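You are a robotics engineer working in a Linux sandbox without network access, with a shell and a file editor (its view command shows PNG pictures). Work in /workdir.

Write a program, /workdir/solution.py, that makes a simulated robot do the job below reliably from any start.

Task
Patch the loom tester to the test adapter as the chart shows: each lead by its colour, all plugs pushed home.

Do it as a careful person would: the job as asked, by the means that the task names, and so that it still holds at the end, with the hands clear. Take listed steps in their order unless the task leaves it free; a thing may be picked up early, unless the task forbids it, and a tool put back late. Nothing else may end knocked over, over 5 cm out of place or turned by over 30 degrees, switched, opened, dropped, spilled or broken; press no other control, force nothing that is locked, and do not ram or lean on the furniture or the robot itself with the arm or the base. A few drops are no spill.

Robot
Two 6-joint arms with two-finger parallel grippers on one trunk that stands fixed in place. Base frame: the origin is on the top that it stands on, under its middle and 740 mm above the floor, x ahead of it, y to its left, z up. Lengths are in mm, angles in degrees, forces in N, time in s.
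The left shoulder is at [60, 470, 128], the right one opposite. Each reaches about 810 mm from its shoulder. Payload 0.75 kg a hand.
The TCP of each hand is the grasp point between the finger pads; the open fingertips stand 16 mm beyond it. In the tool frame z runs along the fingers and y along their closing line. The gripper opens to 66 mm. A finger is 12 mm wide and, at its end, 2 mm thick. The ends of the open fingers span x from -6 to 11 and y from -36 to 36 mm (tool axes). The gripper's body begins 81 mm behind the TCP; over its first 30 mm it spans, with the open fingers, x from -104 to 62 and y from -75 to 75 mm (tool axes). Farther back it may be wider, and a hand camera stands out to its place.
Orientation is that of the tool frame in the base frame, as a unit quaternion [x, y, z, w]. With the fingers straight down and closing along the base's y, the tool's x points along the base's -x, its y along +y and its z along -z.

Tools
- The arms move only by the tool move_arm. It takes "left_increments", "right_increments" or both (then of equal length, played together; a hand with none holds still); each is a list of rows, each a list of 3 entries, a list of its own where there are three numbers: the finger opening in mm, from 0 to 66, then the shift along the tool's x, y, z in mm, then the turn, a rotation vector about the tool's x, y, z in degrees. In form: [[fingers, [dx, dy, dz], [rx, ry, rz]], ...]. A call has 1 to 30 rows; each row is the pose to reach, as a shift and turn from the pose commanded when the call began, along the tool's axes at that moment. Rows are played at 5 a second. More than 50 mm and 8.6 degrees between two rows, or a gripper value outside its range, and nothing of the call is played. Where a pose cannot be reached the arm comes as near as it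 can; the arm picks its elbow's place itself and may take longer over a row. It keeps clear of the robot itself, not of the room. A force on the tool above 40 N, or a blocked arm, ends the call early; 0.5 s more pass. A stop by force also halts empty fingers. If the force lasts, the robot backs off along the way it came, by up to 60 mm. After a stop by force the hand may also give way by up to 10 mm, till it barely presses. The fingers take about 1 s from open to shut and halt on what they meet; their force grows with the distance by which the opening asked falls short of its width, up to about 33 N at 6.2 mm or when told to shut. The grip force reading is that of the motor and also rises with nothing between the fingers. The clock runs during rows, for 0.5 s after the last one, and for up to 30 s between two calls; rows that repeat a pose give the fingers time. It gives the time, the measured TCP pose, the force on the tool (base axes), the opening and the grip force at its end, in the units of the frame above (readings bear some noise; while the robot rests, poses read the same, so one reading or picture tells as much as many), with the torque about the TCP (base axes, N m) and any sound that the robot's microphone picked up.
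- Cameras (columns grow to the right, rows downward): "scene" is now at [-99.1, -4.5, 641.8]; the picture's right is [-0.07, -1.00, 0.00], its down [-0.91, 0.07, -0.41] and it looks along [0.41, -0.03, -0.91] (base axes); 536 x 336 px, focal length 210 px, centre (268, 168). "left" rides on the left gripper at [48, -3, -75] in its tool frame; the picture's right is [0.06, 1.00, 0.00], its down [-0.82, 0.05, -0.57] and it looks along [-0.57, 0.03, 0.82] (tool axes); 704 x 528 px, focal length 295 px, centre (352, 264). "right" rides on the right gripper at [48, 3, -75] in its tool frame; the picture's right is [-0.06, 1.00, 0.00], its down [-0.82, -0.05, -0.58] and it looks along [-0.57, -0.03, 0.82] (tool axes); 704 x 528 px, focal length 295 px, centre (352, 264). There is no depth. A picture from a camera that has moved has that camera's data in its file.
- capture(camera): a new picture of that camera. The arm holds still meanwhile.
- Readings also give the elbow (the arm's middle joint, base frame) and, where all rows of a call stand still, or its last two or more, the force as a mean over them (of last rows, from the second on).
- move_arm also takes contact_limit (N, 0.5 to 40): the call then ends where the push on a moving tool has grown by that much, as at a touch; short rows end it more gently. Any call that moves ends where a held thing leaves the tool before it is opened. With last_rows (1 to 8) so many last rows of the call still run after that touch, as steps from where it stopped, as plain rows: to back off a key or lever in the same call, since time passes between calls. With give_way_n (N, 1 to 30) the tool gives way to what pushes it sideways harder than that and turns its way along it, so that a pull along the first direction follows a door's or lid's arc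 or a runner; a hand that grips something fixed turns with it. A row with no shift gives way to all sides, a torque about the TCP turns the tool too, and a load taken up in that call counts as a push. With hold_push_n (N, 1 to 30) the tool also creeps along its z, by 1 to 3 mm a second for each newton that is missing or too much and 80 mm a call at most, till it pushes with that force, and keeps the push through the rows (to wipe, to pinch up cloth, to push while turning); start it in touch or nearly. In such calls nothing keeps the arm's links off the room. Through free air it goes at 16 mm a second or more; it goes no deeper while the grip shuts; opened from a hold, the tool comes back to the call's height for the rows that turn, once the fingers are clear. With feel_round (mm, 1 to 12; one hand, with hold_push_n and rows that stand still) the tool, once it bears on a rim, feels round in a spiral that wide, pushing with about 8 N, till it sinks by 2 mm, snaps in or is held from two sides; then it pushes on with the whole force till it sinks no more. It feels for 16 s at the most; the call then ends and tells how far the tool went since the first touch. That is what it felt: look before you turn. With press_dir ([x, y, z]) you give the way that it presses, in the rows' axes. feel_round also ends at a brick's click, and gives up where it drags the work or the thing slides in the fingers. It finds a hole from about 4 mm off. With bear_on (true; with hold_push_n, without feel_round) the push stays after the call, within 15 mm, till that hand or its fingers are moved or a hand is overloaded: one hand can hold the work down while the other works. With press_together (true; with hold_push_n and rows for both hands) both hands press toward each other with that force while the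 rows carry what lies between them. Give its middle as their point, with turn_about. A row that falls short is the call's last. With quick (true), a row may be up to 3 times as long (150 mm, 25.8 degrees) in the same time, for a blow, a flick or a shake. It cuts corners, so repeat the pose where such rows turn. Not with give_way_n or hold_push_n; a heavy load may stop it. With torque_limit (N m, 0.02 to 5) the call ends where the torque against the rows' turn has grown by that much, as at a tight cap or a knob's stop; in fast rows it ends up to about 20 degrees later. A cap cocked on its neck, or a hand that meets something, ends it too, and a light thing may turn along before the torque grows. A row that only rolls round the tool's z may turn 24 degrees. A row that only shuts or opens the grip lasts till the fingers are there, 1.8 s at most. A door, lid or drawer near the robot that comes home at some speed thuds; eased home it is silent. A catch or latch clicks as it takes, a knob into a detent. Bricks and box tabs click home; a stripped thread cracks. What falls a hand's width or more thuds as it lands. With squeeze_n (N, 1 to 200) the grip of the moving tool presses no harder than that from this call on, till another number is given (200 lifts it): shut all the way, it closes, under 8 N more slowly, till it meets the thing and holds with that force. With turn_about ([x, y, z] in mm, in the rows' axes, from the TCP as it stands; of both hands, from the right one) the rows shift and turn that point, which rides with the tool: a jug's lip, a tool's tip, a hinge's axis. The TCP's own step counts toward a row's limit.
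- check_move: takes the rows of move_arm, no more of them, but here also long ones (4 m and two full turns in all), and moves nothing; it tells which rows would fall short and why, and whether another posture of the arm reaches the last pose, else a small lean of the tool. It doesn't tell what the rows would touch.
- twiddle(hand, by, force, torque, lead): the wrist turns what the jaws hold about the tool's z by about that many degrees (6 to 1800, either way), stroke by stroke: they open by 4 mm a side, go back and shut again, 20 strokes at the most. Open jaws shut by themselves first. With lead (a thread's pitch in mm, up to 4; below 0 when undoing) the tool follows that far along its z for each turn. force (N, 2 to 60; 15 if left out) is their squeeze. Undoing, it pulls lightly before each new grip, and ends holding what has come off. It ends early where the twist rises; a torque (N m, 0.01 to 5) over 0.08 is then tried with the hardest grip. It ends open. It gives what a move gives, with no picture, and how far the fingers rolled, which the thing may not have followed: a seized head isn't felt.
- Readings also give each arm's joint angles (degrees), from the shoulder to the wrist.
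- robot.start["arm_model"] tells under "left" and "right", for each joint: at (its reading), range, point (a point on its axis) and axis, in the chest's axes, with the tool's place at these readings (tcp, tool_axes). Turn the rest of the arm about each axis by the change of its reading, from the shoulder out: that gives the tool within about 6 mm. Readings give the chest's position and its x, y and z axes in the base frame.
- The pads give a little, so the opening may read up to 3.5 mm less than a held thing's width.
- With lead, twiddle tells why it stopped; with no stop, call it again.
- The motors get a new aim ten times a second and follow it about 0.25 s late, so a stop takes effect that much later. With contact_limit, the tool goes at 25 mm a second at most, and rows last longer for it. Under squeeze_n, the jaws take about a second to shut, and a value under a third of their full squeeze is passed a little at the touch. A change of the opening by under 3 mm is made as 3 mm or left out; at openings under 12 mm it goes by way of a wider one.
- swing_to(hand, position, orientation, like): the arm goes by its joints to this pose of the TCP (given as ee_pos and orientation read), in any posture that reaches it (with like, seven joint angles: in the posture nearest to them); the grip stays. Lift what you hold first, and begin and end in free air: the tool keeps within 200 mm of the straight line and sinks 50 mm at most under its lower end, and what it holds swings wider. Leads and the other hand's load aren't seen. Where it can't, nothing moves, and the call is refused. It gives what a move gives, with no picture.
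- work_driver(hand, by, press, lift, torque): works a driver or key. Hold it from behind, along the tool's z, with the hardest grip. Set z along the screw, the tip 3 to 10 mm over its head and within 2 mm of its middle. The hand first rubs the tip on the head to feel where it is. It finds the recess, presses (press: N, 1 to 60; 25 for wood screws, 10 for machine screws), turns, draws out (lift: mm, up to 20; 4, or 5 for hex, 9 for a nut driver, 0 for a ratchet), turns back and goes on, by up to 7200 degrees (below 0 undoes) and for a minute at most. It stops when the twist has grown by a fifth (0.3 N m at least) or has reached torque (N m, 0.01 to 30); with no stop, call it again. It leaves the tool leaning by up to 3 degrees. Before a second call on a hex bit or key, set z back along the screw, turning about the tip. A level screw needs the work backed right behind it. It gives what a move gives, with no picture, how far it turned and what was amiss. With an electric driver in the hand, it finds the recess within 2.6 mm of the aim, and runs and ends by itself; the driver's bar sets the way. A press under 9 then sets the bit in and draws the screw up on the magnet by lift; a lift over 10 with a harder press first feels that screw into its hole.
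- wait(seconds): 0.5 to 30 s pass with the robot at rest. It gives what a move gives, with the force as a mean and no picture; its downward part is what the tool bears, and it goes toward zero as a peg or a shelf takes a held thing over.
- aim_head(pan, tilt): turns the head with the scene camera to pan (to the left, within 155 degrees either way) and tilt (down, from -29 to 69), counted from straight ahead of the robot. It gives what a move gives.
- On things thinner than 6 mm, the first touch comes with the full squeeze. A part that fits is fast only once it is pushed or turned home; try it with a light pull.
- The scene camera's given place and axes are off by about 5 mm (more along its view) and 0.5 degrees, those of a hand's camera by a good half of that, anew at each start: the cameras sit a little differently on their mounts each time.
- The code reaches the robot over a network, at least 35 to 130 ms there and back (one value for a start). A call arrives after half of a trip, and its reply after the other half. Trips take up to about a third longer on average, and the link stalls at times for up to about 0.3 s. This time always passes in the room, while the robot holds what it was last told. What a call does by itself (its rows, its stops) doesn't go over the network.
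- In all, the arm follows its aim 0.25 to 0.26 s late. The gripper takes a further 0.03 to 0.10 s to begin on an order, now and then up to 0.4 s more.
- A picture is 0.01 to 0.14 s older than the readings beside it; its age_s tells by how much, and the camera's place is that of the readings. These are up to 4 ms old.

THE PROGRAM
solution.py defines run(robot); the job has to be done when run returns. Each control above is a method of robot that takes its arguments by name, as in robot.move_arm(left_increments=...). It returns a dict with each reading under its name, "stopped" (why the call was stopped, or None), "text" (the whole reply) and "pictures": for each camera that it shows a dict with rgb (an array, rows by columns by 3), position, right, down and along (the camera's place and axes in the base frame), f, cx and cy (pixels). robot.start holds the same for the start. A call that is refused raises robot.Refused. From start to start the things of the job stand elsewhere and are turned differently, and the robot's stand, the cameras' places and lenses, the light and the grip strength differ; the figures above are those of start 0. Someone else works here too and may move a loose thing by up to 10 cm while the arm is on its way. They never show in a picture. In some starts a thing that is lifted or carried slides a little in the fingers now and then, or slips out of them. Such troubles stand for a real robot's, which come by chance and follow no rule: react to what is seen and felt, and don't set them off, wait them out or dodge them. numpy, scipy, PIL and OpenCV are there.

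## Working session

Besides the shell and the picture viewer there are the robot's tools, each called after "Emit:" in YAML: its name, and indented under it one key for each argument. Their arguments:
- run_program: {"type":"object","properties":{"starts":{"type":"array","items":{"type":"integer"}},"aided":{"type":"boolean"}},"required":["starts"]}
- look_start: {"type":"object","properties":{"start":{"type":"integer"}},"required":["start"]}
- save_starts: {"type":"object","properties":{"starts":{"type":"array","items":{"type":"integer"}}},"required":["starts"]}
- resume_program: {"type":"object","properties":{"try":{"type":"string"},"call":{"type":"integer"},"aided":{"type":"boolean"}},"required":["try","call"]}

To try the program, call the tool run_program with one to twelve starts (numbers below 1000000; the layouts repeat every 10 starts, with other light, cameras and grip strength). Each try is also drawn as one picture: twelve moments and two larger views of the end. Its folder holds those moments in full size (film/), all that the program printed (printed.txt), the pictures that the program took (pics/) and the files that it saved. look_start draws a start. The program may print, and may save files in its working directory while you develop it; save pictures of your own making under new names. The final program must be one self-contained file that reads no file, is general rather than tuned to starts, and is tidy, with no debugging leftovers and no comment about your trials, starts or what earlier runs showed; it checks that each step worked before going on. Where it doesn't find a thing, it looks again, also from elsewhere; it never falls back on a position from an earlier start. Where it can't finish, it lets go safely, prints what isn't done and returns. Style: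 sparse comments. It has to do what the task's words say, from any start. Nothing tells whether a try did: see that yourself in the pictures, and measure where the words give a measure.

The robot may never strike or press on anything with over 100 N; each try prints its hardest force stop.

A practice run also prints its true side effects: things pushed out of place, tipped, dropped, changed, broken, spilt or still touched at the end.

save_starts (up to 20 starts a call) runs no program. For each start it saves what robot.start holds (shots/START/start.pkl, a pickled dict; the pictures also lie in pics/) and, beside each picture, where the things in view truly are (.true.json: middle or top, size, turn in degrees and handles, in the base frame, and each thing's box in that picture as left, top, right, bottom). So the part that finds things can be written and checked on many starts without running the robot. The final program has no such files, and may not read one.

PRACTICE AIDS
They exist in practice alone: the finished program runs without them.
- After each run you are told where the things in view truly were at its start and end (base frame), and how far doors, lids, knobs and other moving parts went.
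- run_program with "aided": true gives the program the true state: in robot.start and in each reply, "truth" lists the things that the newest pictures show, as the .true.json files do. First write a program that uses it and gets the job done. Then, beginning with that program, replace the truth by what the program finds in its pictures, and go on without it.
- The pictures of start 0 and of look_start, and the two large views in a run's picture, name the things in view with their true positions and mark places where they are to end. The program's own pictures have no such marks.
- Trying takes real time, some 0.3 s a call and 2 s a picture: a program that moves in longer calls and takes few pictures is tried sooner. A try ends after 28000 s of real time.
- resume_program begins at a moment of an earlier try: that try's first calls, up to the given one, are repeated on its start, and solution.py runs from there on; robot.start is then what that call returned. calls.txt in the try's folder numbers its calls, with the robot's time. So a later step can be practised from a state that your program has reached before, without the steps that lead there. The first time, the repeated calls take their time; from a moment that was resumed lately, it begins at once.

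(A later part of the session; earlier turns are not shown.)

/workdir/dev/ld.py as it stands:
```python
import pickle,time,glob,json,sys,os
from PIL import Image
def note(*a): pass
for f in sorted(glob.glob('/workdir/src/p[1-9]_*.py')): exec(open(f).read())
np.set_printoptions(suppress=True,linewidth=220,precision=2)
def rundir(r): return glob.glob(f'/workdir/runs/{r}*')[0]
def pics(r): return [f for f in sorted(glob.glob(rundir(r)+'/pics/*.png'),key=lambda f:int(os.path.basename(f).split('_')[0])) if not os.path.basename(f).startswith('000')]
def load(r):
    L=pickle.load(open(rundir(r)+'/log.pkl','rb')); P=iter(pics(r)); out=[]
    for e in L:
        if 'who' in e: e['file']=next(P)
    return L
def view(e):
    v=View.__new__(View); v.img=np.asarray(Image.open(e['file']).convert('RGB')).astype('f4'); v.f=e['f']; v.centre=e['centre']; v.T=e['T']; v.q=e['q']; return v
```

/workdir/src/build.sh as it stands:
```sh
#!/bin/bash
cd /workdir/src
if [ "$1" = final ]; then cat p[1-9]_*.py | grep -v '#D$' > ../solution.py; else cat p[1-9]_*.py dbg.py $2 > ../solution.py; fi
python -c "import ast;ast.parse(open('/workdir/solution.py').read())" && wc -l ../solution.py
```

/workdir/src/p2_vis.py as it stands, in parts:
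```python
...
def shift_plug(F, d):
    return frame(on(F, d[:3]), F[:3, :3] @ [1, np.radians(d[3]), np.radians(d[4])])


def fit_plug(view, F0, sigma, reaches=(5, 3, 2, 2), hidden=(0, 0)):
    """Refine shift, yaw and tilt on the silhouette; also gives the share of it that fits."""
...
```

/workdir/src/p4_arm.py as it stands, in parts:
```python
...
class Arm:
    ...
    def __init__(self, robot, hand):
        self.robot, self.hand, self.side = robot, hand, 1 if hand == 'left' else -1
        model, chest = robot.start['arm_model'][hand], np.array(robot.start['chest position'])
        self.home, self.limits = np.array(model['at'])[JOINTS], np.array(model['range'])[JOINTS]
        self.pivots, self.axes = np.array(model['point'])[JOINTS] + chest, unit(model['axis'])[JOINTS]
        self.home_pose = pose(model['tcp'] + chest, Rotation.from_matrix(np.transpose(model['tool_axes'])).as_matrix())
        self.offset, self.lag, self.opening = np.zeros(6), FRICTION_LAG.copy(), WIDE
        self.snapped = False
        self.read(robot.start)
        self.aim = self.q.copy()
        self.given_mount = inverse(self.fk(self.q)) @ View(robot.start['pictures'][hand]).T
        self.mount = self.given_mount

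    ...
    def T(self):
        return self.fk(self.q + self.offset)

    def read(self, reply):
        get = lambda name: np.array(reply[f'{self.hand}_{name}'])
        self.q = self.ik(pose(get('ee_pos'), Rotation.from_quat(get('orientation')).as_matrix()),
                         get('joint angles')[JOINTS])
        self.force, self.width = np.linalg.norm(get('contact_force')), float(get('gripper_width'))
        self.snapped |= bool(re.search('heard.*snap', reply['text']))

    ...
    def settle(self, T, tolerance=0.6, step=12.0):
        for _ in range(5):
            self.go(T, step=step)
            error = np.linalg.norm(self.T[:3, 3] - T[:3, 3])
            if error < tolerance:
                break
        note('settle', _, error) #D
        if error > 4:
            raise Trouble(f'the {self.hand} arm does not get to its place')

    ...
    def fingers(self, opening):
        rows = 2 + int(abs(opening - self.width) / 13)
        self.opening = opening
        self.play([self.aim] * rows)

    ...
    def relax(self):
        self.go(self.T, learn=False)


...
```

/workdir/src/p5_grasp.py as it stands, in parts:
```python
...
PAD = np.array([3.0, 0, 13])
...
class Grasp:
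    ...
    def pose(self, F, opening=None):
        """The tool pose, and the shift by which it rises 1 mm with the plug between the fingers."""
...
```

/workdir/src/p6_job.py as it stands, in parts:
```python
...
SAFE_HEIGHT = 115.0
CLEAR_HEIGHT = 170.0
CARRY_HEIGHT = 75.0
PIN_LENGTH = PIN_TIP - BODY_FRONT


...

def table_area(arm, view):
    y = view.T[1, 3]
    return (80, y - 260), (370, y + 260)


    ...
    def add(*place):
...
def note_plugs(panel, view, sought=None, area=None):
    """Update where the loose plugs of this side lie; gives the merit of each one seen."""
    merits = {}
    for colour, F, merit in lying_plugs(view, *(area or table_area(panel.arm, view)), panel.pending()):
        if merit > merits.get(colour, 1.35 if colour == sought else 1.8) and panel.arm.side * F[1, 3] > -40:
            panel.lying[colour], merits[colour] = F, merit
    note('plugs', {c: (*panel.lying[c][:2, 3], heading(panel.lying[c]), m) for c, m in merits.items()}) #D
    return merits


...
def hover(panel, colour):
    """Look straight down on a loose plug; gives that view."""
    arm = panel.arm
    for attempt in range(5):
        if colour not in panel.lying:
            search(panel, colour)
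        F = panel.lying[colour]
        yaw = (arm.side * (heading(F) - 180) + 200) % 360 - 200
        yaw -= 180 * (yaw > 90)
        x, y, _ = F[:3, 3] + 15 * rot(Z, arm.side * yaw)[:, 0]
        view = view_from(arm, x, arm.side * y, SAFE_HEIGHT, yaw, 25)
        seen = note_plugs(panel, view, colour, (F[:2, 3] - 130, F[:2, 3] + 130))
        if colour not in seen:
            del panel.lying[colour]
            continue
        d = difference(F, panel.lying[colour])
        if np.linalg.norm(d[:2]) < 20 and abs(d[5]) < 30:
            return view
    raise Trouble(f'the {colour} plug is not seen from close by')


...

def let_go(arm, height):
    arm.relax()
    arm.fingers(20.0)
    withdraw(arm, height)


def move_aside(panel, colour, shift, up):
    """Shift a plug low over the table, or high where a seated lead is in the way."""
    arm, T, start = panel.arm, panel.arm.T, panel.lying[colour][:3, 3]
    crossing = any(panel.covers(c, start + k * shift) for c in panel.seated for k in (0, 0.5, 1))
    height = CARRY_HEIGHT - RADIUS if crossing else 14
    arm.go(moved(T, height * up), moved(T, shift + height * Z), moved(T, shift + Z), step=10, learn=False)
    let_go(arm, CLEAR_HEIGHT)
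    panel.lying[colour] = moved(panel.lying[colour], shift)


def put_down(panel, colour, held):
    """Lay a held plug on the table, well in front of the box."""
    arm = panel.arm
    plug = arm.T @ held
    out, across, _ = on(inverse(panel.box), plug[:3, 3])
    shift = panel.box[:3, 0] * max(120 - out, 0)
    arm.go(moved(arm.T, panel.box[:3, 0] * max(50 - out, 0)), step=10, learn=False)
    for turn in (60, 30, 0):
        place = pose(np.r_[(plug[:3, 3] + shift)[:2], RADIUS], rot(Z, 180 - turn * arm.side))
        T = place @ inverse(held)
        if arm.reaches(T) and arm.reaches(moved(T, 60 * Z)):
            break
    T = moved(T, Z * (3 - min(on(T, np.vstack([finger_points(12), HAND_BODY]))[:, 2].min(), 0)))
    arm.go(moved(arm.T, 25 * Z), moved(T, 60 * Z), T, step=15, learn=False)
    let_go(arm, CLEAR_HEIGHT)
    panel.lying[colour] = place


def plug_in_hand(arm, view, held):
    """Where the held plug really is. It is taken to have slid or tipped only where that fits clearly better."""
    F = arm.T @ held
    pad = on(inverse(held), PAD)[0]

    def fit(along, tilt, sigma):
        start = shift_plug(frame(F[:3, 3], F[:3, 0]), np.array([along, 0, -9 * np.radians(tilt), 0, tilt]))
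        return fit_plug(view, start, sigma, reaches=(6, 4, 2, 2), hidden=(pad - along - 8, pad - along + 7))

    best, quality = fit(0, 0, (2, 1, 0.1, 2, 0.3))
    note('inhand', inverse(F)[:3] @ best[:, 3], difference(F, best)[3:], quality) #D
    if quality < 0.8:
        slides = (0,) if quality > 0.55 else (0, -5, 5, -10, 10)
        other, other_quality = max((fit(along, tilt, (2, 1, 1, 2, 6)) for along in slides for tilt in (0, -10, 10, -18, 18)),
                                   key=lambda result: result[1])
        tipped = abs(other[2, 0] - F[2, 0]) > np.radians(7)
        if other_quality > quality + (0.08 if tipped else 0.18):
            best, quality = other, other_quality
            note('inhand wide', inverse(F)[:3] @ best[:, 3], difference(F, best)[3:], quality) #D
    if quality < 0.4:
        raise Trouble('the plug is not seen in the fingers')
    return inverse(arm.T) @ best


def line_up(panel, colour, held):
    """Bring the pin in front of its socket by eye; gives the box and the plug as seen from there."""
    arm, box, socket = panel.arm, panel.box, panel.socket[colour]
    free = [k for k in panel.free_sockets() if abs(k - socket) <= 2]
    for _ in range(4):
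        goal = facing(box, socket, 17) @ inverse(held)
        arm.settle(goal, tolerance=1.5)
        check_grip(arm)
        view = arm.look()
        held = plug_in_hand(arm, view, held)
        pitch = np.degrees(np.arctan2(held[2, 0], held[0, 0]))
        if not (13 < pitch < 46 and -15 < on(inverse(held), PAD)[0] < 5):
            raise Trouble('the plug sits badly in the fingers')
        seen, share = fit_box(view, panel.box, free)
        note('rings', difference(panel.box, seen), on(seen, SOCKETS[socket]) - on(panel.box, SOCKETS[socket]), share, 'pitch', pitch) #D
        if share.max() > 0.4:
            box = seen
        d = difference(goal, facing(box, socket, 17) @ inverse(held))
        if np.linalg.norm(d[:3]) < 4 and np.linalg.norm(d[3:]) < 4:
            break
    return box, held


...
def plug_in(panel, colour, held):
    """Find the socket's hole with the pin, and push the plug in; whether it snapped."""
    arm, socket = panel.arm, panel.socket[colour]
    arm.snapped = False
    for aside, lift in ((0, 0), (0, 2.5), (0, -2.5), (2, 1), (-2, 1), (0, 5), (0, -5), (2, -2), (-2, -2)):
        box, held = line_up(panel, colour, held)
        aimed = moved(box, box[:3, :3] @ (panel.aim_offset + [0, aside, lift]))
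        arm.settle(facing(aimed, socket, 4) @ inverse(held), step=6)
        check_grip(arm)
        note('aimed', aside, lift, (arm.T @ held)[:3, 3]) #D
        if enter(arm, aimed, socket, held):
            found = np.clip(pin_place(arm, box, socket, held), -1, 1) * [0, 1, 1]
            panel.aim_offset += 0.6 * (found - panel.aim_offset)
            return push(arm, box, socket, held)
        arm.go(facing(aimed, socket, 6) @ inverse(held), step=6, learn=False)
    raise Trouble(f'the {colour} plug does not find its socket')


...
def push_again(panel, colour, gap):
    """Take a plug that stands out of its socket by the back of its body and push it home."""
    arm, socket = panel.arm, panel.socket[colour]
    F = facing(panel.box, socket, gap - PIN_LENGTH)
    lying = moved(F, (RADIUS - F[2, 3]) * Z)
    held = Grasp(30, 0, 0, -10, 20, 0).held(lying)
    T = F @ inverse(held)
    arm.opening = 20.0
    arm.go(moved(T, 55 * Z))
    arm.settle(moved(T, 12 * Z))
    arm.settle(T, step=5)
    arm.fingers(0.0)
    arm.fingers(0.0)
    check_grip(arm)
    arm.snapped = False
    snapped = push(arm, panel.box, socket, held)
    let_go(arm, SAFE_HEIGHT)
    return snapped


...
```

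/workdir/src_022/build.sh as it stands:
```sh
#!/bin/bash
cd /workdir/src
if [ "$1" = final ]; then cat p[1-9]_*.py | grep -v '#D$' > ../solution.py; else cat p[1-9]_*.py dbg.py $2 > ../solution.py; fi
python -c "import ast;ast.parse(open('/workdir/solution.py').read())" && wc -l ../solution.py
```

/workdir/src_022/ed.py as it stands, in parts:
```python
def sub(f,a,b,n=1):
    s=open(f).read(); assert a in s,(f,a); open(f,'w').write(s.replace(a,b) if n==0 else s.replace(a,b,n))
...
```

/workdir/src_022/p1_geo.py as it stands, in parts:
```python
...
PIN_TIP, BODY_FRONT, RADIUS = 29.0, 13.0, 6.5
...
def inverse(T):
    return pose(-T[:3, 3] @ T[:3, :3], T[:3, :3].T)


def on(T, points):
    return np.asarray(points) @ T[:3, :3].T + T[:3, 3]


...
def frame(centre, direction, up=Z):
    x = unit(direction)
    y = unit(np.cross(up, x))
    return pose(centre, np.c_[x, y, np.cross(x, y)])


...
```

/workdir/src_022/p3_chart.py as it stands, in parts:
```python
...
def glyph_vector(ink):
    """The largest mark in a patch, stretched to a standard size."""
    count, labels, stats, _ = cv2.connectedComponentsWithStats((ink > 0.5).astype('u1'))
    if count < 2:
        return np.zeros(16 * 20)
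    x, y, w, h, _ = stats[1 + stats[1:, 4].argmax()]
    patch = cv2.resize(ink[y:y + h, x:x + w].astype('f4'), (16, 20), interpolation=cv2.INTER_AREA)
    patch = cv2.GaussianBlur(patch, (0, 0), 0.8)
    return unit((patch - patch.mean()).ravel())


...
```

```bash
cd /workdir; grep -n "thud" runs/02[2-4]*/printed.txt | head; f=runs/024_start37/printed.txt; n=$(grep -n thud $f | head -1 | cut -d: -f1); sed -n "$((n-25)),$((n+25))p" $f | cut -c1-220; ls runs/024_start37; sed -n 1,3p runs/024_start37/calls.txt | cut -c1-300
```

```text
runs/022_start104/printed.txt:228:   [329] move_arm: heard: thud
runs/023_start112/printed.txt:168:   [278] move_arm: heard: thud
runs/024_start37/printed.txt:285:   [409] move_arm: heard: thud
[380#61] settle 2 0.40
[380#61] aimed 0 -5 [132.7  94.   40. ]
      truth [144.0, 100.0, 44.0] 96
[381#61] enter 5 [-2.2  0.2 -1.3] 20.55
[382#61] enter 9 [-2.2  0.2 -1.3] 22.44
[383#61] enter 12 [-2.3  0.1 -1.4] 20.66
[386#61] settle 1 1.05
[387#62] inhand [-0. -0.  0.] [-0.  -0.   0.1] 0.73
      truth [156.0, 100.0, 48.0] 96
[387#62] rings [-0.3 -0.4 -0.4 -0.1 -0.3 -0.1] [-0.3 -0.4 -0.3] [1. 1.] pitch 30.36
[391#62] settle 3 0.28
[391#62] aimed 2 -2 [132.6  96.1  43.3]
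      truth [144.0, 102.0, 47.0] 96
[392#62] enter 5 [-1.  -0.1 -0.9] 18.57
[393#62] enter 9 [-0.9 -0.2 -0.8] 19.34
[395#62] settle 0 1.00
[396#63] inhand [-0.  0.  0.] [-0. -0. -0.] 0.74
      truth [156.0, 101.0, 49.0] 96
[396#63] rings [-0.3 -0.5 -0.3 -0.1 -0.3 -0.1] [-0.4 -0.5 -0.3] [1. 1.] pitch 30.37
[399#63] settle 2 0.44
[399#63] aimed -2 -2 [132.   91.9  42.9]
      truth [143.0, 98.0, 47.0] 96
[400#63] enter 5 [-0.8 -0.7 -0.6] 20.53
[401#63] enter 9 [-0.7 -0.7 -0.7] 16.45
green plug, left side: the green plug does not find its socket
   [409] move_arm: heard: thud
[411#63] options ((-2.00 0 green) (13.34 1 blue) (15.90 1 red) (25.53 1 yellow))
[411#63] === next left green () 0
[413#64] plugs {red:(258.95 189.54 94.56 2.27) green:(225.24 93.06 168.56 2.10)}
[415#65] plugs {green:(225.74 92.96 168.41 2.06)}
[417#65] grasp {pitch:30 roll:0 skew:0 along:1 opening:24 floor:0 width:11.40 for_plugging:True cost:1.20} 10.20 87.24 0.00
[419#65] settle 0 0.65
[420#66] near [ 0.  -0.2  0.7 -0.6 -2.8 -0. ] 0.82
      truth [236.0, 100.0, 8.0] 84
[425#66] settle 4 1.03
[426#66] down [ 0.5 -0.5  1.5 -0.1 -0.   0.1]
[429#66] shut [ 0.8  0.4  0.8 -0.  -0.1  0.3] 11.60
      truth [236.0, 101.0, 8.0] 84
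[433#66] settle 1 0.99
[434#67] inhand [ 1.  -0.2  0. ] [ 0.4 -0.2 -0.1] 0.66
      truth [156.0, 100.0, 45.0] 84
[434#67] inhand wide [ 1.4 -0.1  1.1] [ 0.3 -6.  -0.1] 0.89
[434#67] rings [-0.1 -0.4 -0.3 -0.1 -0.3 -0.1] [-0.2 -0.4 -0.2] [1. 1.] pitch 35.94
[435#67] settle 0 1.24
[436#68] inhand [-0. -0. -0.] [0.3 0.  0. ] 0.90
      truth [156.0, 99.0, 45.0] 89
[436#68] rings [ 0.1 -0.5 -0.8 -0.1 -0.3 -0.1] [-0.  -0.5 -0.7] [1. 1.] pitch 35.92
[441#68] settle 4 0.75
[441#68] aimed 0 0 [132.6  94.3  44. ]
      truth [144.0, 100.0, 44.0] 89
[442#68] enter 5 [-2.1  0.8  0.1] 18.21
calls.txt
film
film.png
log.pkl
pics
printed.txt
solution.py
1 1.7 s swing_to
2 3.2 s swing_to
3 5.4 s swing_to
```

```bash
cd /workdir; sed -n 400,413p runs/024_start37/calls.txt | cut -c1-200; ls runs/024_start37/film; for r in 022_start104 023_start112; do f=runs/$r/printed.txt; n=$(grep -n thud $f | head -1 | cut -d: -f1); echo == $r; sed -n "$((n-8)),$((n+3))p" $f | cut -c1-200; done
```

```text
400 598.1 s move_arm
401 599.5 s move_arm
402 600.7 s move_arm
403 601.9 s move_arm
404 606.1 s move_arm
405 607.1 s move_arm
406 612.9 s move_arm
407 615.0 s move_arm
408 616.0 s move_arm
409 617.3 s move_arm
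410 618.5 s move_arm
411 619.4 s swing_to
412 620.4 s move_arm
413 620.5 s capture
00_0s.png
01_49s.png
02_94s.png
03_121s.png
04_174s.png
05_246s.png
06_340s.png
07_468s.png
08_645s.png
09_755s.png
10_885s.png
11_1004s.png
== 022_start104
[317#46] === next left red () 122.47
[319#47] plugs {red:(263.72 140.09 94.52 1.48)}
[320#47] grasp {pitch:30 roll:0 skew:0 along:-10 opening:17 floor:3.50 width:11.40 for_plugging:True cost:16.10} 23.05 54.07 6.95
[322#47] settle 0 1.30
[323#48] near [ 0.4  0.6  0.2 -1.6 -0.1 -1.4] 0.64
[324#48] settle 0 0.73
[325#48] down [-0.4  1.   0.9  0.1 -0.1 -0.2]
[328#48] shut [ 0.7  0.2  1.2  0.1 -0.2  0.2] 11.40
   [329] move_arm: heard: thud
   [329] move_arm: stopped in row 16 (left hand): the held thing left the tool; the commanded pose is now the measured one
red plug, left side: the left arm was stopped in row 16 (left hand): the held thing left the tool; the commanded pose is now the measured one
[332#48] options ((5.93 1 red) (12.00 0 red))
== 023_start112
[260#38] === next right blue () 0
[263#39] plugs {red:(249.58 -334.89 -88.95 2.15) blue:(316.75 -272.88 -90.20 2.34)}
[265#39] grasp {pitch:30 roll:0 skew:0 along:-3 opening:24 floor:0 width:11.40 for_plugging:True cost:0.00} 0.00 72.59 0.00
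[267#39] settle 0 1.24
[268#40] near [ 0.   0.5  0.6  0.8 -0.  -0.2] 0.88
[273#40] settle 4 0.72
[274#40] down [ 0.   0.5  1.   0.4 -0.2  0. ]
[277#40] shut [ 0.3  0.7  1.   0.2 -0.2  0. ] 11.50
   [278] move_arm: heard: thud
   [278] move_arm: stopped in row 8 (right hand): the held thing left the tool; the commanded pose is now the measured one
blue plug, right side: the right arm was stopped in row 8 (right hand): the held thing left the tool; the commanded pose is now the measured one
[281#40] options ((-58 1 blue) (9.96 0 blue) (17.40 0 yellow) (29.51 1 yellow))
```

```bash
cd /workdir; cat > solution.py <<'E'
def run(robot):
    s = robot.start
    print(s['text'][:700])
    r = robot.capture(camera='left')
    robot.capture(camera='scene')
    for t in r.get('truth', []):
        if t['name'] == 'green plug': print(t['centre'], t['tilt'])
    print(' ' * 2600)
E
```

```text
(no output)
```

Emit:
resume_program:
  try: "024_start37"
  call: 406
  aided: true

```text
start 37: the program ran to its end; ended at 613 s after 2 calls; force stops 0; side effects: lt green lead b is still touched; picture: runs/025_start37/film.png
truly, at the start (base frame, mm): red patch lead middle [256.0, -59.0, 3.0]; red plug middle [240.0, -358.0, 6.0], turned -2.0 degrees; red plug middle [264.0, 239.0, 6.0], turned 177.0 degrees; yellow patch lead middle [125.0, -32.0, 3.0]; yellow plug middle [125.0, -331.0, 6.0], turned 0.0 degrees; green patch lead middle [247.0, -72.0, 2.0]; green plug middle [285.0, -366.0, 6.0], turned -180.0 degrees; green plug middle [237.0, 223.0, 7.0], turned -10.0 degrees; blue patch lead middle [303.0, 18.0, 2.0]; blue plug middle [312.0, -280.0, 7.0], turned -180.0 degrees; blue plug middle [293.0, 317.0, 7.0], turned -177.0 degrees; black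 patch lead middle [196.0, 83.0, 4.0]; black plug middle [295.0, -177.0, 8.0], turned -148.0 degrees; black plug middle [214.0, 376.0, 6.0], turned -8.0 degrees
truly, at the end (base frame, mm): red patch lead middle [270.0, -98.0, 3.0]; red plug middle [269.0, -393.0, 7.0], turned -175.0 degrees; red plug middle [267.0, 198.0, 7.0], turned 5.0 degrees; yellow patch lead middle [200.0, -39.0, 3.0]; yellow plug middle [220.0, -334.0, 7.0], turned 9.0 degrees; yellow plug middle [224.0, 258.0, 7.0], turned 171.0 degrees; green patch lead middle [292.0, -31.0, 10.0]; green plug middle [123.0, -180.0, 45.0], turned 160.0 degrees; green plug middle [226.0, 95.0, 10.0], turned 102.0 degrees; blue patch lead middle [321.0, 78.0, 2.0]; blue plug middle [313.0, -220.0, 7.0], turned -3.0 degrees; blue plug middle [297.0, 375.0, 7.0], turned -175.0 degrees; black patch lead middle [183.0, 41.0, 17.0]; black plug middle [123.0, -100.0, 45.0], turned -91.0 degrees; black plug middle [123.0, 180.0, 45.0], turned 90.0 degrees; patch chart middle [-187.0, -25.0, 133.0], turned 90.0 degrees
```

```bash
cd /workdir; ls runs/025_start37 runs/025_start37/pics | head -30; cat runs/025_start37/printed.txt | cut -c1-300 | head -30
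```

```text
runs/025_start37:
calls.txt
film
film.png
pics
printed.txt
solution.py

runs/025_start37/pics:
453_left.json
453_left.png
454_scene.json
454_scene.png
time_s: 612.9
left_ee_pos: [236.3, 81.4, 11.2]
left_orientation: [0.47, 0.847, 0.153, -0.195]
left_contact_force: [1.2, -2.4, -1.4]
left_mean force: [1.07, -2.26, -0.81]
left_torque: [0.06, -0.04, -0.03]
left_gripper_width: 20.5
left_gripper_force: 0.2
left_joint angles: [65.9, 43.0, 0.0, 70.7, -0.7, 95.0, 7.9]
left_elbow: [161.1, 243.9, 306.9]
right_ee_pos: [291.1, -330.8, 205.5]
right_orientation: [-0.358, 0.905, -0.109, -0.203]
right_contact_force: [0.7, -0.1, -0.5]
right_mean force: [0.29, 0.26, -0.12]
right_torque: [0.01, 0.02, -0.03]
right_gripper_width: 66.0
right_gripper_force: 0.1
right_joint angles: [35.6, -0.1, 0.0, 98.6, -6.5, 107.4, -8.0]
right_elbow: [108.1, -436.1, 428.0]
left
[123.0, -180.0, 45.0] 90
[226.0, 95.0, 10.0] 85
                                                                                                                                                                                                                                                                                                            
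```

View /workdir/runs/025_start37/pics/453_left.png

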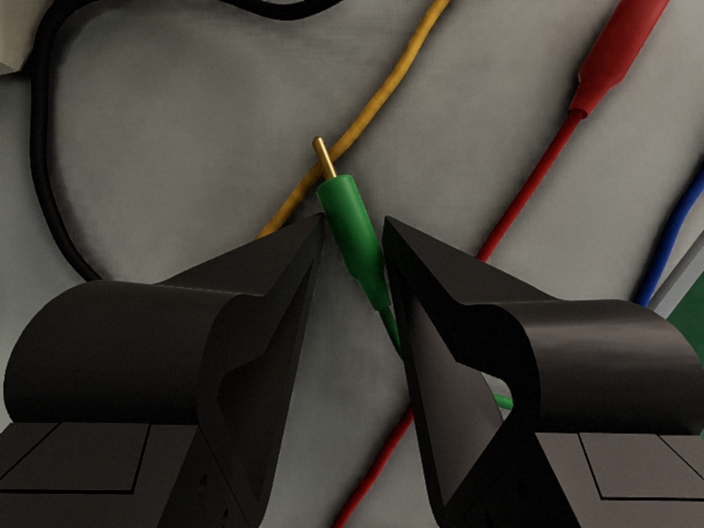

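```bash
cd /workdir; cat dev/inh.py; grep -n "inhand\|aimed\|=== next left green" runs/024_start37/printed.txt | sed -n 1,60p | cut -c1-120
```

```text
exec(open('/workdir/dev/ld.py').read())
import re
rows=[]
for r in sys.argv[1:]:
  for d in sorted(glob.glob(f'/workdir/runs/{r}*')):
    name=d.split('/')[-1]; L=load(name); txt=open(d+'/printed.txt').read().splitlines()
    for i,e in enumerate(L):
        if e.get('fn')=='plug_in_hand' and 'result' in e and i+1<len(L) and L[i+1].get('fn')=='fit_box':
            lk=L[i-1]; side=1 if lk['hand']=='left' else -1
            t=[t for t in lk['truth'] if t['name']==lk['colour']+' plug' and t['centre'][1]*side>0 and t['centre'][2]>25]
            if not t: continue
            t=t[0]; box=L[i+1]['result'][0]; P=inverse(box)@lk['tool']@e['result']
            g=[l for l in txt if re.match(r'\[(\d+)#',l) and ' grasp ' in l and int(re.match(r'\[(\d+)',l).group(1))<e['n']][-1]
            g=dict(re.findall(r'(\w+):([-\w.]+)',g))
            miss=sum(1 for l in txt if ' aimed ' in l and 0<int(re.match(r'\[(\d+)',l).group(1))-e['n']<70 and not any(' === next' in m and e['n']<int(re.match(r'\[(\d+)',m).group(1))<int(re.match(r'\[(\d+)',l).group(1)) for m in txt))-1
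            tp=np.array(t['centre'])-[110,180*side,45]
            rows.append(dict(run=name,n=e['n'],look=lk,prior=e['args'][2],res=e['result'],box=box,true=tp,tilt=t['tilt'],g=g,miss=miss))
            err=P[:3,3]-tp; et=np.degrees(-np.arcsin(P[2,0]))+90-t['tilt']
            if miss or abs(err[2])>1.5 or abs(et)>2.5 or abs(err[1])>1.5: print(name[-7:],e['n'],lk['hand'][0],lk['colour'],g['pitch'],g['roll'],g['along'],'err',err,'tilt true',t['tilt'],'err %.1f'%et,'miss',miss)
pickle.dump(rows,open('/workdir/dev/inh.pkl','wb')); print(len(rows))
100:[190#38] inhand [-0.8  0.1 -0. ] [ 0.1 -0.1  0.4] 0.98
104:[195#38] aimed 0 0 [131.5 -97.1  45.1]
129:[228#43] inhand [-0.  -0.4 -0. ] [0.1 0.  0.6] 0.57
131:[228#43] inhand wide [ 0.7 -0.  -4.1] [ 0.5 25.9 -0. ] 0.89
146:[253#47] inhand [ 1.4 -0.  -0. ] [ 0.1 -0.   0.1] 0.90
150:[257#47] aimed 0 0 [134.1 173.8  45. ]
176:[290#51] inhand [-0.8  0.2 -0. ] [ 0.2 -0.1  0.5] 0.80
180:[292#51] aimed 0 0 [ 132.7 -177.4   44.8]
191:[302#52] === next left green () 0
202:[321#55] inhand [ 0.8 -0.1  0. ] [ 0.  -0.1 -0.3] 0.72
206:[325#55] aimed 0 0 [132.8  94.1  44.7]
211:[332#56] inhand [ 0. -0.  0.] [-0.1 -0.  -0. ] 0.76
215:[334#56] aimed 0 2.50 [132.2  94.3  47.9]
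221:[341#57] inhand [-0.7 -0.1  0. ] [-0.3 -0.1  0.5] 0.79
225:[346#57] aimed 0 -2.50 [131.6  94.9  41.6]
230:[351#58] inhand [-0.1  0.   0. ] [-0.  -0.   0.2] 0.76
234:[353#58] aimed 2 1 [132.6  95.8  45.8]
239:[358#59] inhand [0. 0. 0.] [ 0.1 -0.   0.1] 0.73
243:[362#59] aimed -2 1 [132.7  92.6  45.9]
248:[368#60] inhand [-0.1  0.   0. ] [-0.2 -0.   0. ] 0.73
252:[372#60] aimed 0 5 [132.3  94.2  50.4]
257:[377#61] inhand [-0.   0.1  0. ] [ 0.1 -0.   0. ] 0.74
261:[380#61] aimed 0 -5 [132.7  94.   40. ]
267:[387#62] inhand [-0. -0.  0.] [-0.  -0.   0.1] 0.73
271:[391#62] aimed 2 -2 [132.6  96.1  43.3]
276:[396#63] inhand [-0.  0.  0.] [-0. -0. -0.] 0.74
280:[399#63] aimed -2 -2 [132.   91.9  42.9]
287:[411#63] === next left green () 0
299:[434#67] inhand [ 1.  -0.2  0. ] [ 0.4 -0.2 -0.1] 0.66
301:[434#67] inhand wide [ 1.4 -0.1  1.1] [ 0.3 -6.  -0.1] 0.89
304:[436#68] inhand [-0. -0. -0.] [0.3 0.  0. ] 0.90
308:[441#68] aimed 0 0 [132.6  94.3  44. ]
333:[473#72] inhand [ 1.2 -0.  -0. ] [-0.1  0.1  0.1] 0.83
337:[474#72] aimed 0 0 [133.3 133.8  45.5]
361:[508#77] inhand [-0.5  0.1 -0. ] [-0.  -0.1  0.5] 0.88
365:[512#77] aimed 0 0 [ 133.2 -257.4   45. ]
389:[544#81] inhand [-0.   0.1  0. ] [-0.1 -0.1  0.2] 0.75
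393:[549#81] aimed 0 0 [ 132.2 -137.    45.5]
419:[585#85] inhand [-0.6  0.  -0. ] [ 0.  -0.2  0.5] 0.77
423:[590#85] aimed 0 0 [ 133.4 -217.3   45.4]
446:[623#89] inhand [ 1.8 -0.2  0. ] [ 0.2  0.  -0.5] 0.78
450:[625#89] aimed 0 0 [135.6 214.   45.7]
474:[660#94] inhand [-0.4 -0.  -0. ] [ 0.2 -0.1  0.2] 0.92
478:[664#94] aimed 0 0 [136.2 254.5  45.7]
```

```bash
cd /workdir; cat > dev/inh2.py <<'E'
exec(open('/workdir/dev/ld.py').read())
rows=pickle.load(open('/workdir/dev/inh.pkl','rb'))
print(len(rows))
for r in rows:
    v=view(r['look']); T=r['look']['tool']; held=r['prior']; F=T@held
    pad=on(inverse(held),PAD)[0]
    def fit(along,tilt,sigma):
        start=shift_plug(frame(F[:3,3],F[:3,0]),np.array([along,0,-9*np.radians(tilt),0,tilt]))
        return fit_plug(v,start,sigma,reaches=(6,4,2,2),hidden=(pad-along-8,pad-along+7))
    a,qa=fit(0,0,(2,1,.1,2,.3))
    b,qb=max((fit(0,t,(2,1,1,2,6)) for t in (0,-10,10,-18,18)),key=lambda x:x[1])
    c,qc=max((fit(0,t,(2,1,3,2,6)) for t in (0,-6,6)),key=lambda x:x[1])
    def err(G):
        P=inverse(r['box'])@G
        tl=np.radians(r['tilt']-90)
        tipz=r['true'][2]-29*np.sin(tl)
        return on(P,PIN_TIP*X)[2]-tipz, P[2,3]-r['true'][2]
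    if r['miss'] or abs(err(a)[0])>1.8 or abs(err(b)[0])>1.8:
        print(r['run'][-7:],r['n'],r['look']['colour'],'miss',r['miss'],'tilt',r['tilt'],'narrow %.2f tip %.1f c %.1f'%(qa,*err(a)),'| wide %.2f tip %.1f c %.1f'%(qb,*err(b)),'| free %.2f tip %.1f c %.1f'%(qc,*err(c)))
E
python dev/inh.py 024 | tail -1; python dev/inh2.py
```

```text
99
99
start30 192 green miss 0 tilt 89 narrow 0.77 tip -0.6 c -0.2 | wide 0.80 tip -2.7 c 0.0 | free 0.85 tip -0.9 c 0.2
start30 424 yellow miss 0 tilt 88 narrow 0.72 tip -0.9 c 0.1 | wide 0.85 tip -2.4 c 0.1 | free 0.86 tip -2.5 c 0.1
start30 497 red miss 0 tilt 90 narrow 0.80 tip -0.3 c -0.3 | wide 0.84 tip -2.4 c -0.4 | free 0.85 tip -2.3 c -0.5
start31 233 green miss 0 tilt 92 narrow 0.81 tip 3.2 c 2.1 | wide 0.88 tip 1.8 c -0.3 | free 0.85 tip 0.2 c -0.1
start31 274 yellow miss 0 tilt 90 narrow 0.82 tip 0.2 c -0.1 | wide 0.86 tip -3.1 c -0.2 | free 0.87 tip -3.0 c -0.7
start31 336 blue miss 0 tilt 90 narrow 0.87 tip 0.0 c -0.0 | wide 0.93 tip -1.9 c -1.2 | free 0.93 tip -2.3 c -1.7
start32 305 red miss 0 tilt 91 narrow 0.81 tip 2.1 c 1.4 | wide 0.86 tip 2.1 c 0.1 | free 0.87 tip 2.1 c 0.3
start32 465 blue miss 0 tilt 90 narrow 0.91 tip -0.6 c -0.7 | wide 0.84 tip -2.8 c -1.6 | free 0.85 tip -3.0 c -1.5
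start32 499 blue miss 0 tilt 99 narrow 0.64 tip 6.1 c 1.6 | wide 0.90 tip 9.6 c 0.1 | free 0.89 tip 9.7 c 0.4
start33 311 green miss 0 tilt 90 narrow 0.87 tip -0.3 c -0.2 | wide 0.88 tip -2.4 c -0.7 | free 0.89 tip -2.5 c -0.8
start33 378 blue miss 0 tilt 100 narrow 0.69 tip 6.9 c 1.8 | wide 0.89 tip 9.6 c 0.6 | free 0.89 tip 9.1 c 0.0
start33 476 red miss 0 tilt 90 narrow 0.86 tip 0.4 c 0.5 | wide 0.93 tip -2.5 c -1.2 | free 0.92 tip -2.6 c -0.7
start34 258 green miss 4 tilt 90 narrow 0.84 tip -0.1 c -0.1 | wide 0.87 tip -0.4 c 0.4 | free 0.87 tip -0.3 c 0.5
start34 267 green miss 3 tilt 90 narrow 0.91 tip 0.0 c -0.1 | wide 0.89 tip -0.2 c -0.0 | free 0.90 tip 0.5 c 0.5
start34 275 green miss 2 tilt 90 narrow 0.90 tip 0.6 c 0.5 | wide 0.90 tip 0.8 c 1.4 | free 0.88 tip 0.7 c 1.0
start34 286 green miss 1 tilt 90 narrow 0.89 tip -0.2 c -0.3 | wide 0.91 tip -0.3 c -0.2 | free 0.89 tip -0.0 c 0.3
start34 507 red miss 2 tilt 93 narrow 0.89 tip 0.3 c -1.1 | wide 0.91 tip 2.8 c -0.2 | free 0.89 tip 3.2 c 0.2
start34 518 red miss 1 tilt 93 narrow 0.87 tip -0.1 c -1.6 | wide 0.92 tip 2.3 c -0.6 | free 0.92 tip 2.8 c -0.3
start34 528 red miss 0 tilt 93 narrow 0.87 tip 1.6 c 0.0 | wide 0.93 tip 3.0 c 0.2 | free 0.90 tip 2.9 c -0.1
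start35 201 black miss 0 tilt 91 narrow 0.25 tip 0.2 c -0.5 | wide 0.35 tip 9.7 c -4.2 | free 0.32 tip -3.3 c -4.1
start35 301 yellow miss 0 tilt 91 narrow 0.84 tip 1.1 c 0.4 | wide 0.87 tip -2.3 c 1.3 | free 0.81 tip 0.4 c 0.9
start36 168 blue miss 0 tilt 90 narrow 0.82 tip -0.1 c -0.0 | wide 0.85 tip -2.1 c -0.1 | free 0.85 tip -2.1 c -0.1
start36 346 red miss 0 tilt 90 narrow 0.88 tip 0.2 c 0.1 | wide 0.90 tip -2.4 c -0.3 | free 0.88 tip -0.1 c -0.3
start37 190 black miss 0 tilt 89 narrow 0.98 tip -0.4 c 0.1 | wide 0.95 tip -2.7 c -0.4 | free 0.96 tip -3.2 c -0.6
start37 290 green miss 0 tilt 90 narrow 0.80 tip 0.1 c 0.0 | wide 0.84 tip -2.2 c -0.4 | free 0.83 tip -2.5 c -0.6
start37 321 green miss 6 tilt 95 narrow 0.72 tip -1.4 c -4.1 | wide 0.83 tip 0.8 c -1.8 | free 0.88 tip 4.6 c -0.3
start37 332 green miss 7 tilt 95 narrow 0.76 tip -1.4 c -4.1 | wide 0.81 tip 1.0 c -1.8 | free 0.88 tip 5.7 c 0.2
start37 341 green miss 6 tilt 96 narrow 0.79 tip -1.2 c -4.4 | wide 0.82 tip 1.3 c -1.9 | free 0.90 tip 5.6 c -0.2
start37 351 green miss 5 tilt 95 narrow 0.76 tip -1.3 c -3.9 | wide 0.82 tip 1.1 c -1.9 | free 0.89 tip 5.7 c 0.4
start37 358 green miss 4 tilt 96 narrow 0.73 tip -1.3 c -4.5 | wide 0.82 tip 4.5 c -1.2 | free 0.89 tip 5.6 c -0.3
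start37 368 green miss 3 tilt 96 narrow 0.73 tip -0.5 c -3.8 | wide 0.79 tip 2.9 c -1.2 | free 0.91 tip 7.3 c 0.8
start37 377 green miss 2 tilt 96 narrow 0.74 tip -0.3 c -3.4 | wide 0.83 tip 5.8 c -0.2 | free 0.89 tip 6.5 c 0.6
start37 387 green miss 1 tilt 96 narrow 0.73 tip -0.3 c -3.5 | wide 0.85 tip 5.2 c -0.5 | free 0.92 tip 6.7 c 0.6
start37 396 green miss 0 tilt 96 narrow 0.74 tip -0.5 c -3.7 | wide 0.80 tip 1.9 c -1.6 | free 0.91 tip 5.9 c 0.2
start37 434 green miss 0 tilt 84 narrow 0.66 tip -3.8 c -0.7 | wide 0.89 tip -5.6 c 0.4 | free 0.88 tip -5.7 c 0.3
start37 473 red miss 0 tilt 94 narrow 0.83 tip 2.1 c -0.1 | wide 0.90 tip -0.3 c -1.5 | free 0.91 tip -0.6 c -1.9
start37 508 red miss 0 tilt 90 narrow 0.88 tip 0.4 c 0.3 | wide 0.91 tip -2.3 c -0.7 | free 0.90 tip -2.4 c -0.5
start37 544 blue miss 0 tilt 90 narrow 0.75 tip -0.3 c -0.2 | wide 0.82 tip -2.2 c -0.1 | free 0.83 tip -2.0 c -0.1
```

```bash
cd /workdir; rm -rf src_024; cp -r src src_024; cd src; cat ed.py; cat > /tmp/e.py <<'E'
exec(open('ed.py').read())
f='p6_job.py'
sub(f,'''def let_go(arm, height):
    arm.relax()
    arm.fingers(20.0)
''','''def let_go(arm, opening, height):
    arm.relax()
    arm.fingers(opening)
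''')
s=open(f).read()
s=s.replace('let_go(arm, CLEAR_HEIGHT)','let_go(arm, TABLE_RELEASE, CLEAR_HEIGHT)').replace('let_go(arm, SAFE_HEIGHT)','let_go(arm, SOCKET_RELEASE, SAFE_HEIGHT)')
open(f,'w').write(s)
sub(f,'''PIN_LENGTH = PIN_TIP - BODY_FRONT
''','''TABLE_RELEASE, SOCKET_RELEASE = 30.0, 20.0
PIN_LENGTH = PIN_TIP - BODY_FRONT
AIM_PATTERN = ((0, 0), (0, 2.5), (0, -2.5), (0, 0), (2, 1), (-2, 1), (0, 5), (0, -5), (2, -2), (-2, -2))
''')
sub(f,'''    arm.opening = 20.0
''','''    arm.opening = SOCKET_RELEASE
''')
sub(f,'''def plug_in_hand(arm, view, held):''','''def plug_in_hand(arm, view, held, doubt):''')
sub(f,'''        other, other_quality = max((fit(along, tilt, (2, 1, 1, 2, 6)) for along in slides for tilt in (0, -10, 10, -18, 18)),
                                   key=lambda result: result[1])
        tipped = abs(other[2, 0] - F[2, 0]) > np.radians(7)
        if other_quality > quality + (0.08 if tipped else 0.18):
''','''        sigma = (2, 1, 3 if doubt else 1, 2, 6)
        fits = [fit(along, tilt, sigma) for along in slides for tilt in (0, -10, 10, -18, 18)]
        other, other_quality = max(fits, key=lambda result: result[1])
        tipped = abs(other[2, 0] - F[2, 0]) > np.radians(7)
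        if other_quality > quality + (0.08 if tipped or doubt else 0.18):
''')
sub(f,'def line_up(panel, colour, held):','def line_up(panel, colour, held, doubt):')
sub(f,'held = plug_in_hand(arm, view, held)','held = plug_in_hand(arm, view, held, doubt)')
sub(f,'''    for aside, lift in ((0, 0), (0, 2.5), (0, -2.5), (2, 1), (-2, 1), (0, 5), (0, -5), (2, -2), (-2, -2)):
        box, held = line_up(panel, colour, held)
''','''    for misses, (aside, lift) in enumerate(AIM_PATTERN):
        box, held = line_up(panel, colour, held, doubt=misses >= 3)
''')
E
python /tmp/e.py; cd ..; cat > dev/inh3.py <<'E'
exec(open('/workdir/dev/ld.py').read())
rows=pickle.load(open('/workdir/dev/inh.pkl','rb'))
class A: pass
for r in rows:
    v=view(r['look']); a=A(); a.T=r['look']['tool']; out=[]
    for doubt in (False,True):
        try: G=a.T@plug_in_hand(a,v,r['prior'],doubt)
        except Trouble: out.append(np.nan); continue
        P=inverse(r['box'])@G
        out.append(on(P,PIN_TIP*X)[2]-r['true'][2]-29*np.sin(np.radians(r['tilt']-90)))
    if abs(out[0]-out[1])>0.3 or abs(out[0])>2: print(r['run'][-7:],r['n'],r['look']['colour'],'miss',r['miss'],'tilt',r['tilt'],np.round(out,1))
E
python dev/inh3.py
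```

```text
def sub(f,a,b,n=1):
    s=open(f).read(); assert a in s,(f,a); open(f,'w').write(s.replace(a,b) if n==0 else s.replace(a,b,n))
def cut(f,a,b,new):
    s=open(f).read(); i=s.index(a); j=s.index(b,i) if b else len(s); open(f,'w').write(s[:i]+new+s[j:])
start30 248 yellow miss 0 tilt 90 [-0.  -1.9]
start30 424 yellow miss 0 tilt 88 [ 1.1 -0.5]
start32 272 yellow miss 0 tilt 90 [-1.  -0.1]
start32 361 black miss 0 tilt 88 [2.1 0.4]
start32 499 blue miss 0 tilt 99 [ 0.5 -3. ]
start33 378 blue miss 0 tilt 100 [-0.5 -1.4]
start34 467 yellow miss 0 tilt 90 [ 0.4 -2. ]
start34 507 red miss 2 tilt 93 [-2.7 -2.7]
start34 518 red miss 1 tilt 93 [-3.1 -3.1]
start37 321 green miss 6 tilt 95 [-6.4 -0.4]
start37 332 green miss 7 tilt 95 [-6.5  0.8]
start37 341 green miss 6 tilt 96 [-7.2 -0.4]
start37 351 green miss 5 tilt 95 [-6.3  0.7]
start37 358 green miss 4 tilt 96 [-7.4 -0.5]
start37 368 green miss 3 tilt 96 [-6.6  1.3]
start37 377 green miss 2 tilt 96 [-6.4  0.5]
start37 387 green miss 1 tilt 96 [-6.3  0.7]
start37 396 green miss 0 tilt 96 [-6.6 -0.1]
start37 544 blue miss 0 tilt 90 [-0.3 -0.6]
start37 585 yellow miss 0 tilt 89 [-0.5 -1.8]
```

```bash
cd /workdir/src; ./build.sh final; cd ..; grep -n "note(\|traceback\|STATE\|#D\|truth\|pickle\|open(" solution.py; awk 'length>118{print FILENAME":"NR": "length}' solution.py; grep -n "#" solution.py; python - <<'E'
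import ast,collections,builtins,symtable
src=open('/workdir/solution.py').read(); t=ast.parse(src)
loads=collections.Counter(n.id for n in ast.walk(t) if isinstance(n,ast.Name) and isinstance(n.ctx,ast.Load))
attrs=collections.Counter(n.attr for n in ast.walk(t) if isinstance(n,ast.Attribute) and isinstance(n.ctx,ast.Load))
top=set()
for n in t.body:
    if isinstance(n,(ast.FunctionDef,ast.ClassDef)): top.add(n.name)
    elif isinstance(n,(ast.Assign,ast.AugAssign)):
        for x in ast.walk(n):
            if isinstance(x,ast.Name) and isinstance(x.ctx,ast.Store): top.add(x.id)
    elif isinstance(n,(ast.Import,ast.ImportFrom)): top|={(a.asname or a.name) for a in n.names}
print('unused top',[n for n in top if not loads[n]])
for c in [n for n in t.body if isinstance(n,ast.ClassDef)]:
    print(c.name,'unused',[m.name for m in c.body if isinstance(m,ast.FunctionDef) and not attrs[m.name] and m.name!='__init__'],[x.attr for x in ast.walk(c) if isinstance(x,ast.Attribute) and isinstance(x.ctx,ast.Store) and not attrs[x.attr]])
for f in [n for n in ast.walk(t) if isinstance(n,ast.FunctionDef)]:
    st={x.id for x in ast.walk(f) if isinstance(x,ast.Name) and isinstance(x.ctx,ast.Store)}|{a.arg for a in f.args.args}
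    ld={x.id for x in ast.walk(f) if isinstance(x,ast.Name) and isinstance(x.ctx,ast.Load)}
    if st-ld-{'_','self'}: print(f.name,'unused local',st-ld-{'_','self'})
def walk(s):
    for y in s.get_symbols():
        if y.is_global() and y.is_referenced() and y.get_name() not in top and not hasattr(builtins,y.get_name()): print('undefined',s.get_name(),y.get_name())
    for c in s.get_children(): walk(c)
walk(symtable.symtable(src,'s','exec'))
L=src.split('\n')
for i,l in enumerate(L):
    if l.startswith('# ---') and not (L[i-1]=='' and L[i-2]=='' and L[i-3]!=''): print('spacing',i+1)
E
```

```text
1408 ../solution.py
solution.py:475: 119
14:# Plug frame: x toward the pin. Each part is a profile of (x, radius).
20:# Box frame: origin at the middle socket, x out of the face, z up.
26:# ---------------------------------------------------------------- geometry
97:# ---------------------------------------------------------------- pictures
172:# ---------------------------------------------------------------- plugs
210:    # Yellow that goes on to both sides is a crossing lead, not a brass pin.
273:            # The last parameter is the swelling of the outline by blur.
280:# ---------------------------------------------------------------- sockets
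347:# ---------------------------------------------------------------- labels and chart
450:# ---------------------------------------------------------------- arm
453:# Where a joint comes to rest against its command, after turning up and after turning down.
455:STIFFNESS = np.array([140.0, 250, 300, 85, 70, 15])  # N m per radian
633:# ---------------------------------------------------------------- calibration
702:# ---------------------------------------------------------------- grasp planning
891:# ---------------------------------------------------------------- the job
unused top ['run']
View unused [] []
Trouble unused [] []
Stopped unused [] []
Arm unused [] []
Grasp unused [] []
Clutter unused [] []
Panel unused [] []
glyph_vector unused local {'labels'}
table_area unused local {'arm'}
hover unused local {'attempt'}
put_down unused local {'across'}
```

```bash
cd /workdir/src; cat > /tmp/e.py <<'E'
exec(open('ed.py').read())
sub('p3_chart.py','count, labels, stats, _ = cv2.connectedComponentsWithStats((ink','count, _, stats, _ = cv2.connectedComponentsWithStats((ink')
f='p6_job.py'
sub(f,'def table_area(arm, view):','def table_area(view):')
sub(f,'table_area(arm, view)','table_area(view)',0)
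sub(f,'table_area(panel.arm, view)','table_area(view)',0)
sub(f,'for attempt in range(5):','for _ in range(5):')
sub(f,'''    out, across, _ = on(inverse(panel.box), plug[:3, 3])
    shift''','''    out = on(inverse(panel.box), plug[:3, 3])[0]
    shift''')
sub('p4_arm.py','''        self.home_pose = pose(model['tcp'] + chest, Rotation.from_matrix(np.transpose(model['tool_axes'])).as_matrix())
''','''        tool_axes = Rotation.from_matrix(np.transpose(model['tool_axes'])).as_matrix()
        self.home_pose = pose(model['tcp'] + chest, tool_axes)
''')
E
python /tmp/e.py; ./build.sh final; cd ..; grep -n "table_area" solution.py; cp solution.py /workdir/dev/final_v1.py; python -c "
import runpy; runpy.run_path('solution.py'); print('ok')"
```

```text
1409 ../solution.py
927:def table_area(view):
946:        for colour, F, score in find_plugs(view, *table_area(view), COLOURS):
993:    for colour, F, merit in lying_plugs(view, *(area or table_area(view)), panel.pending()):
ok
```

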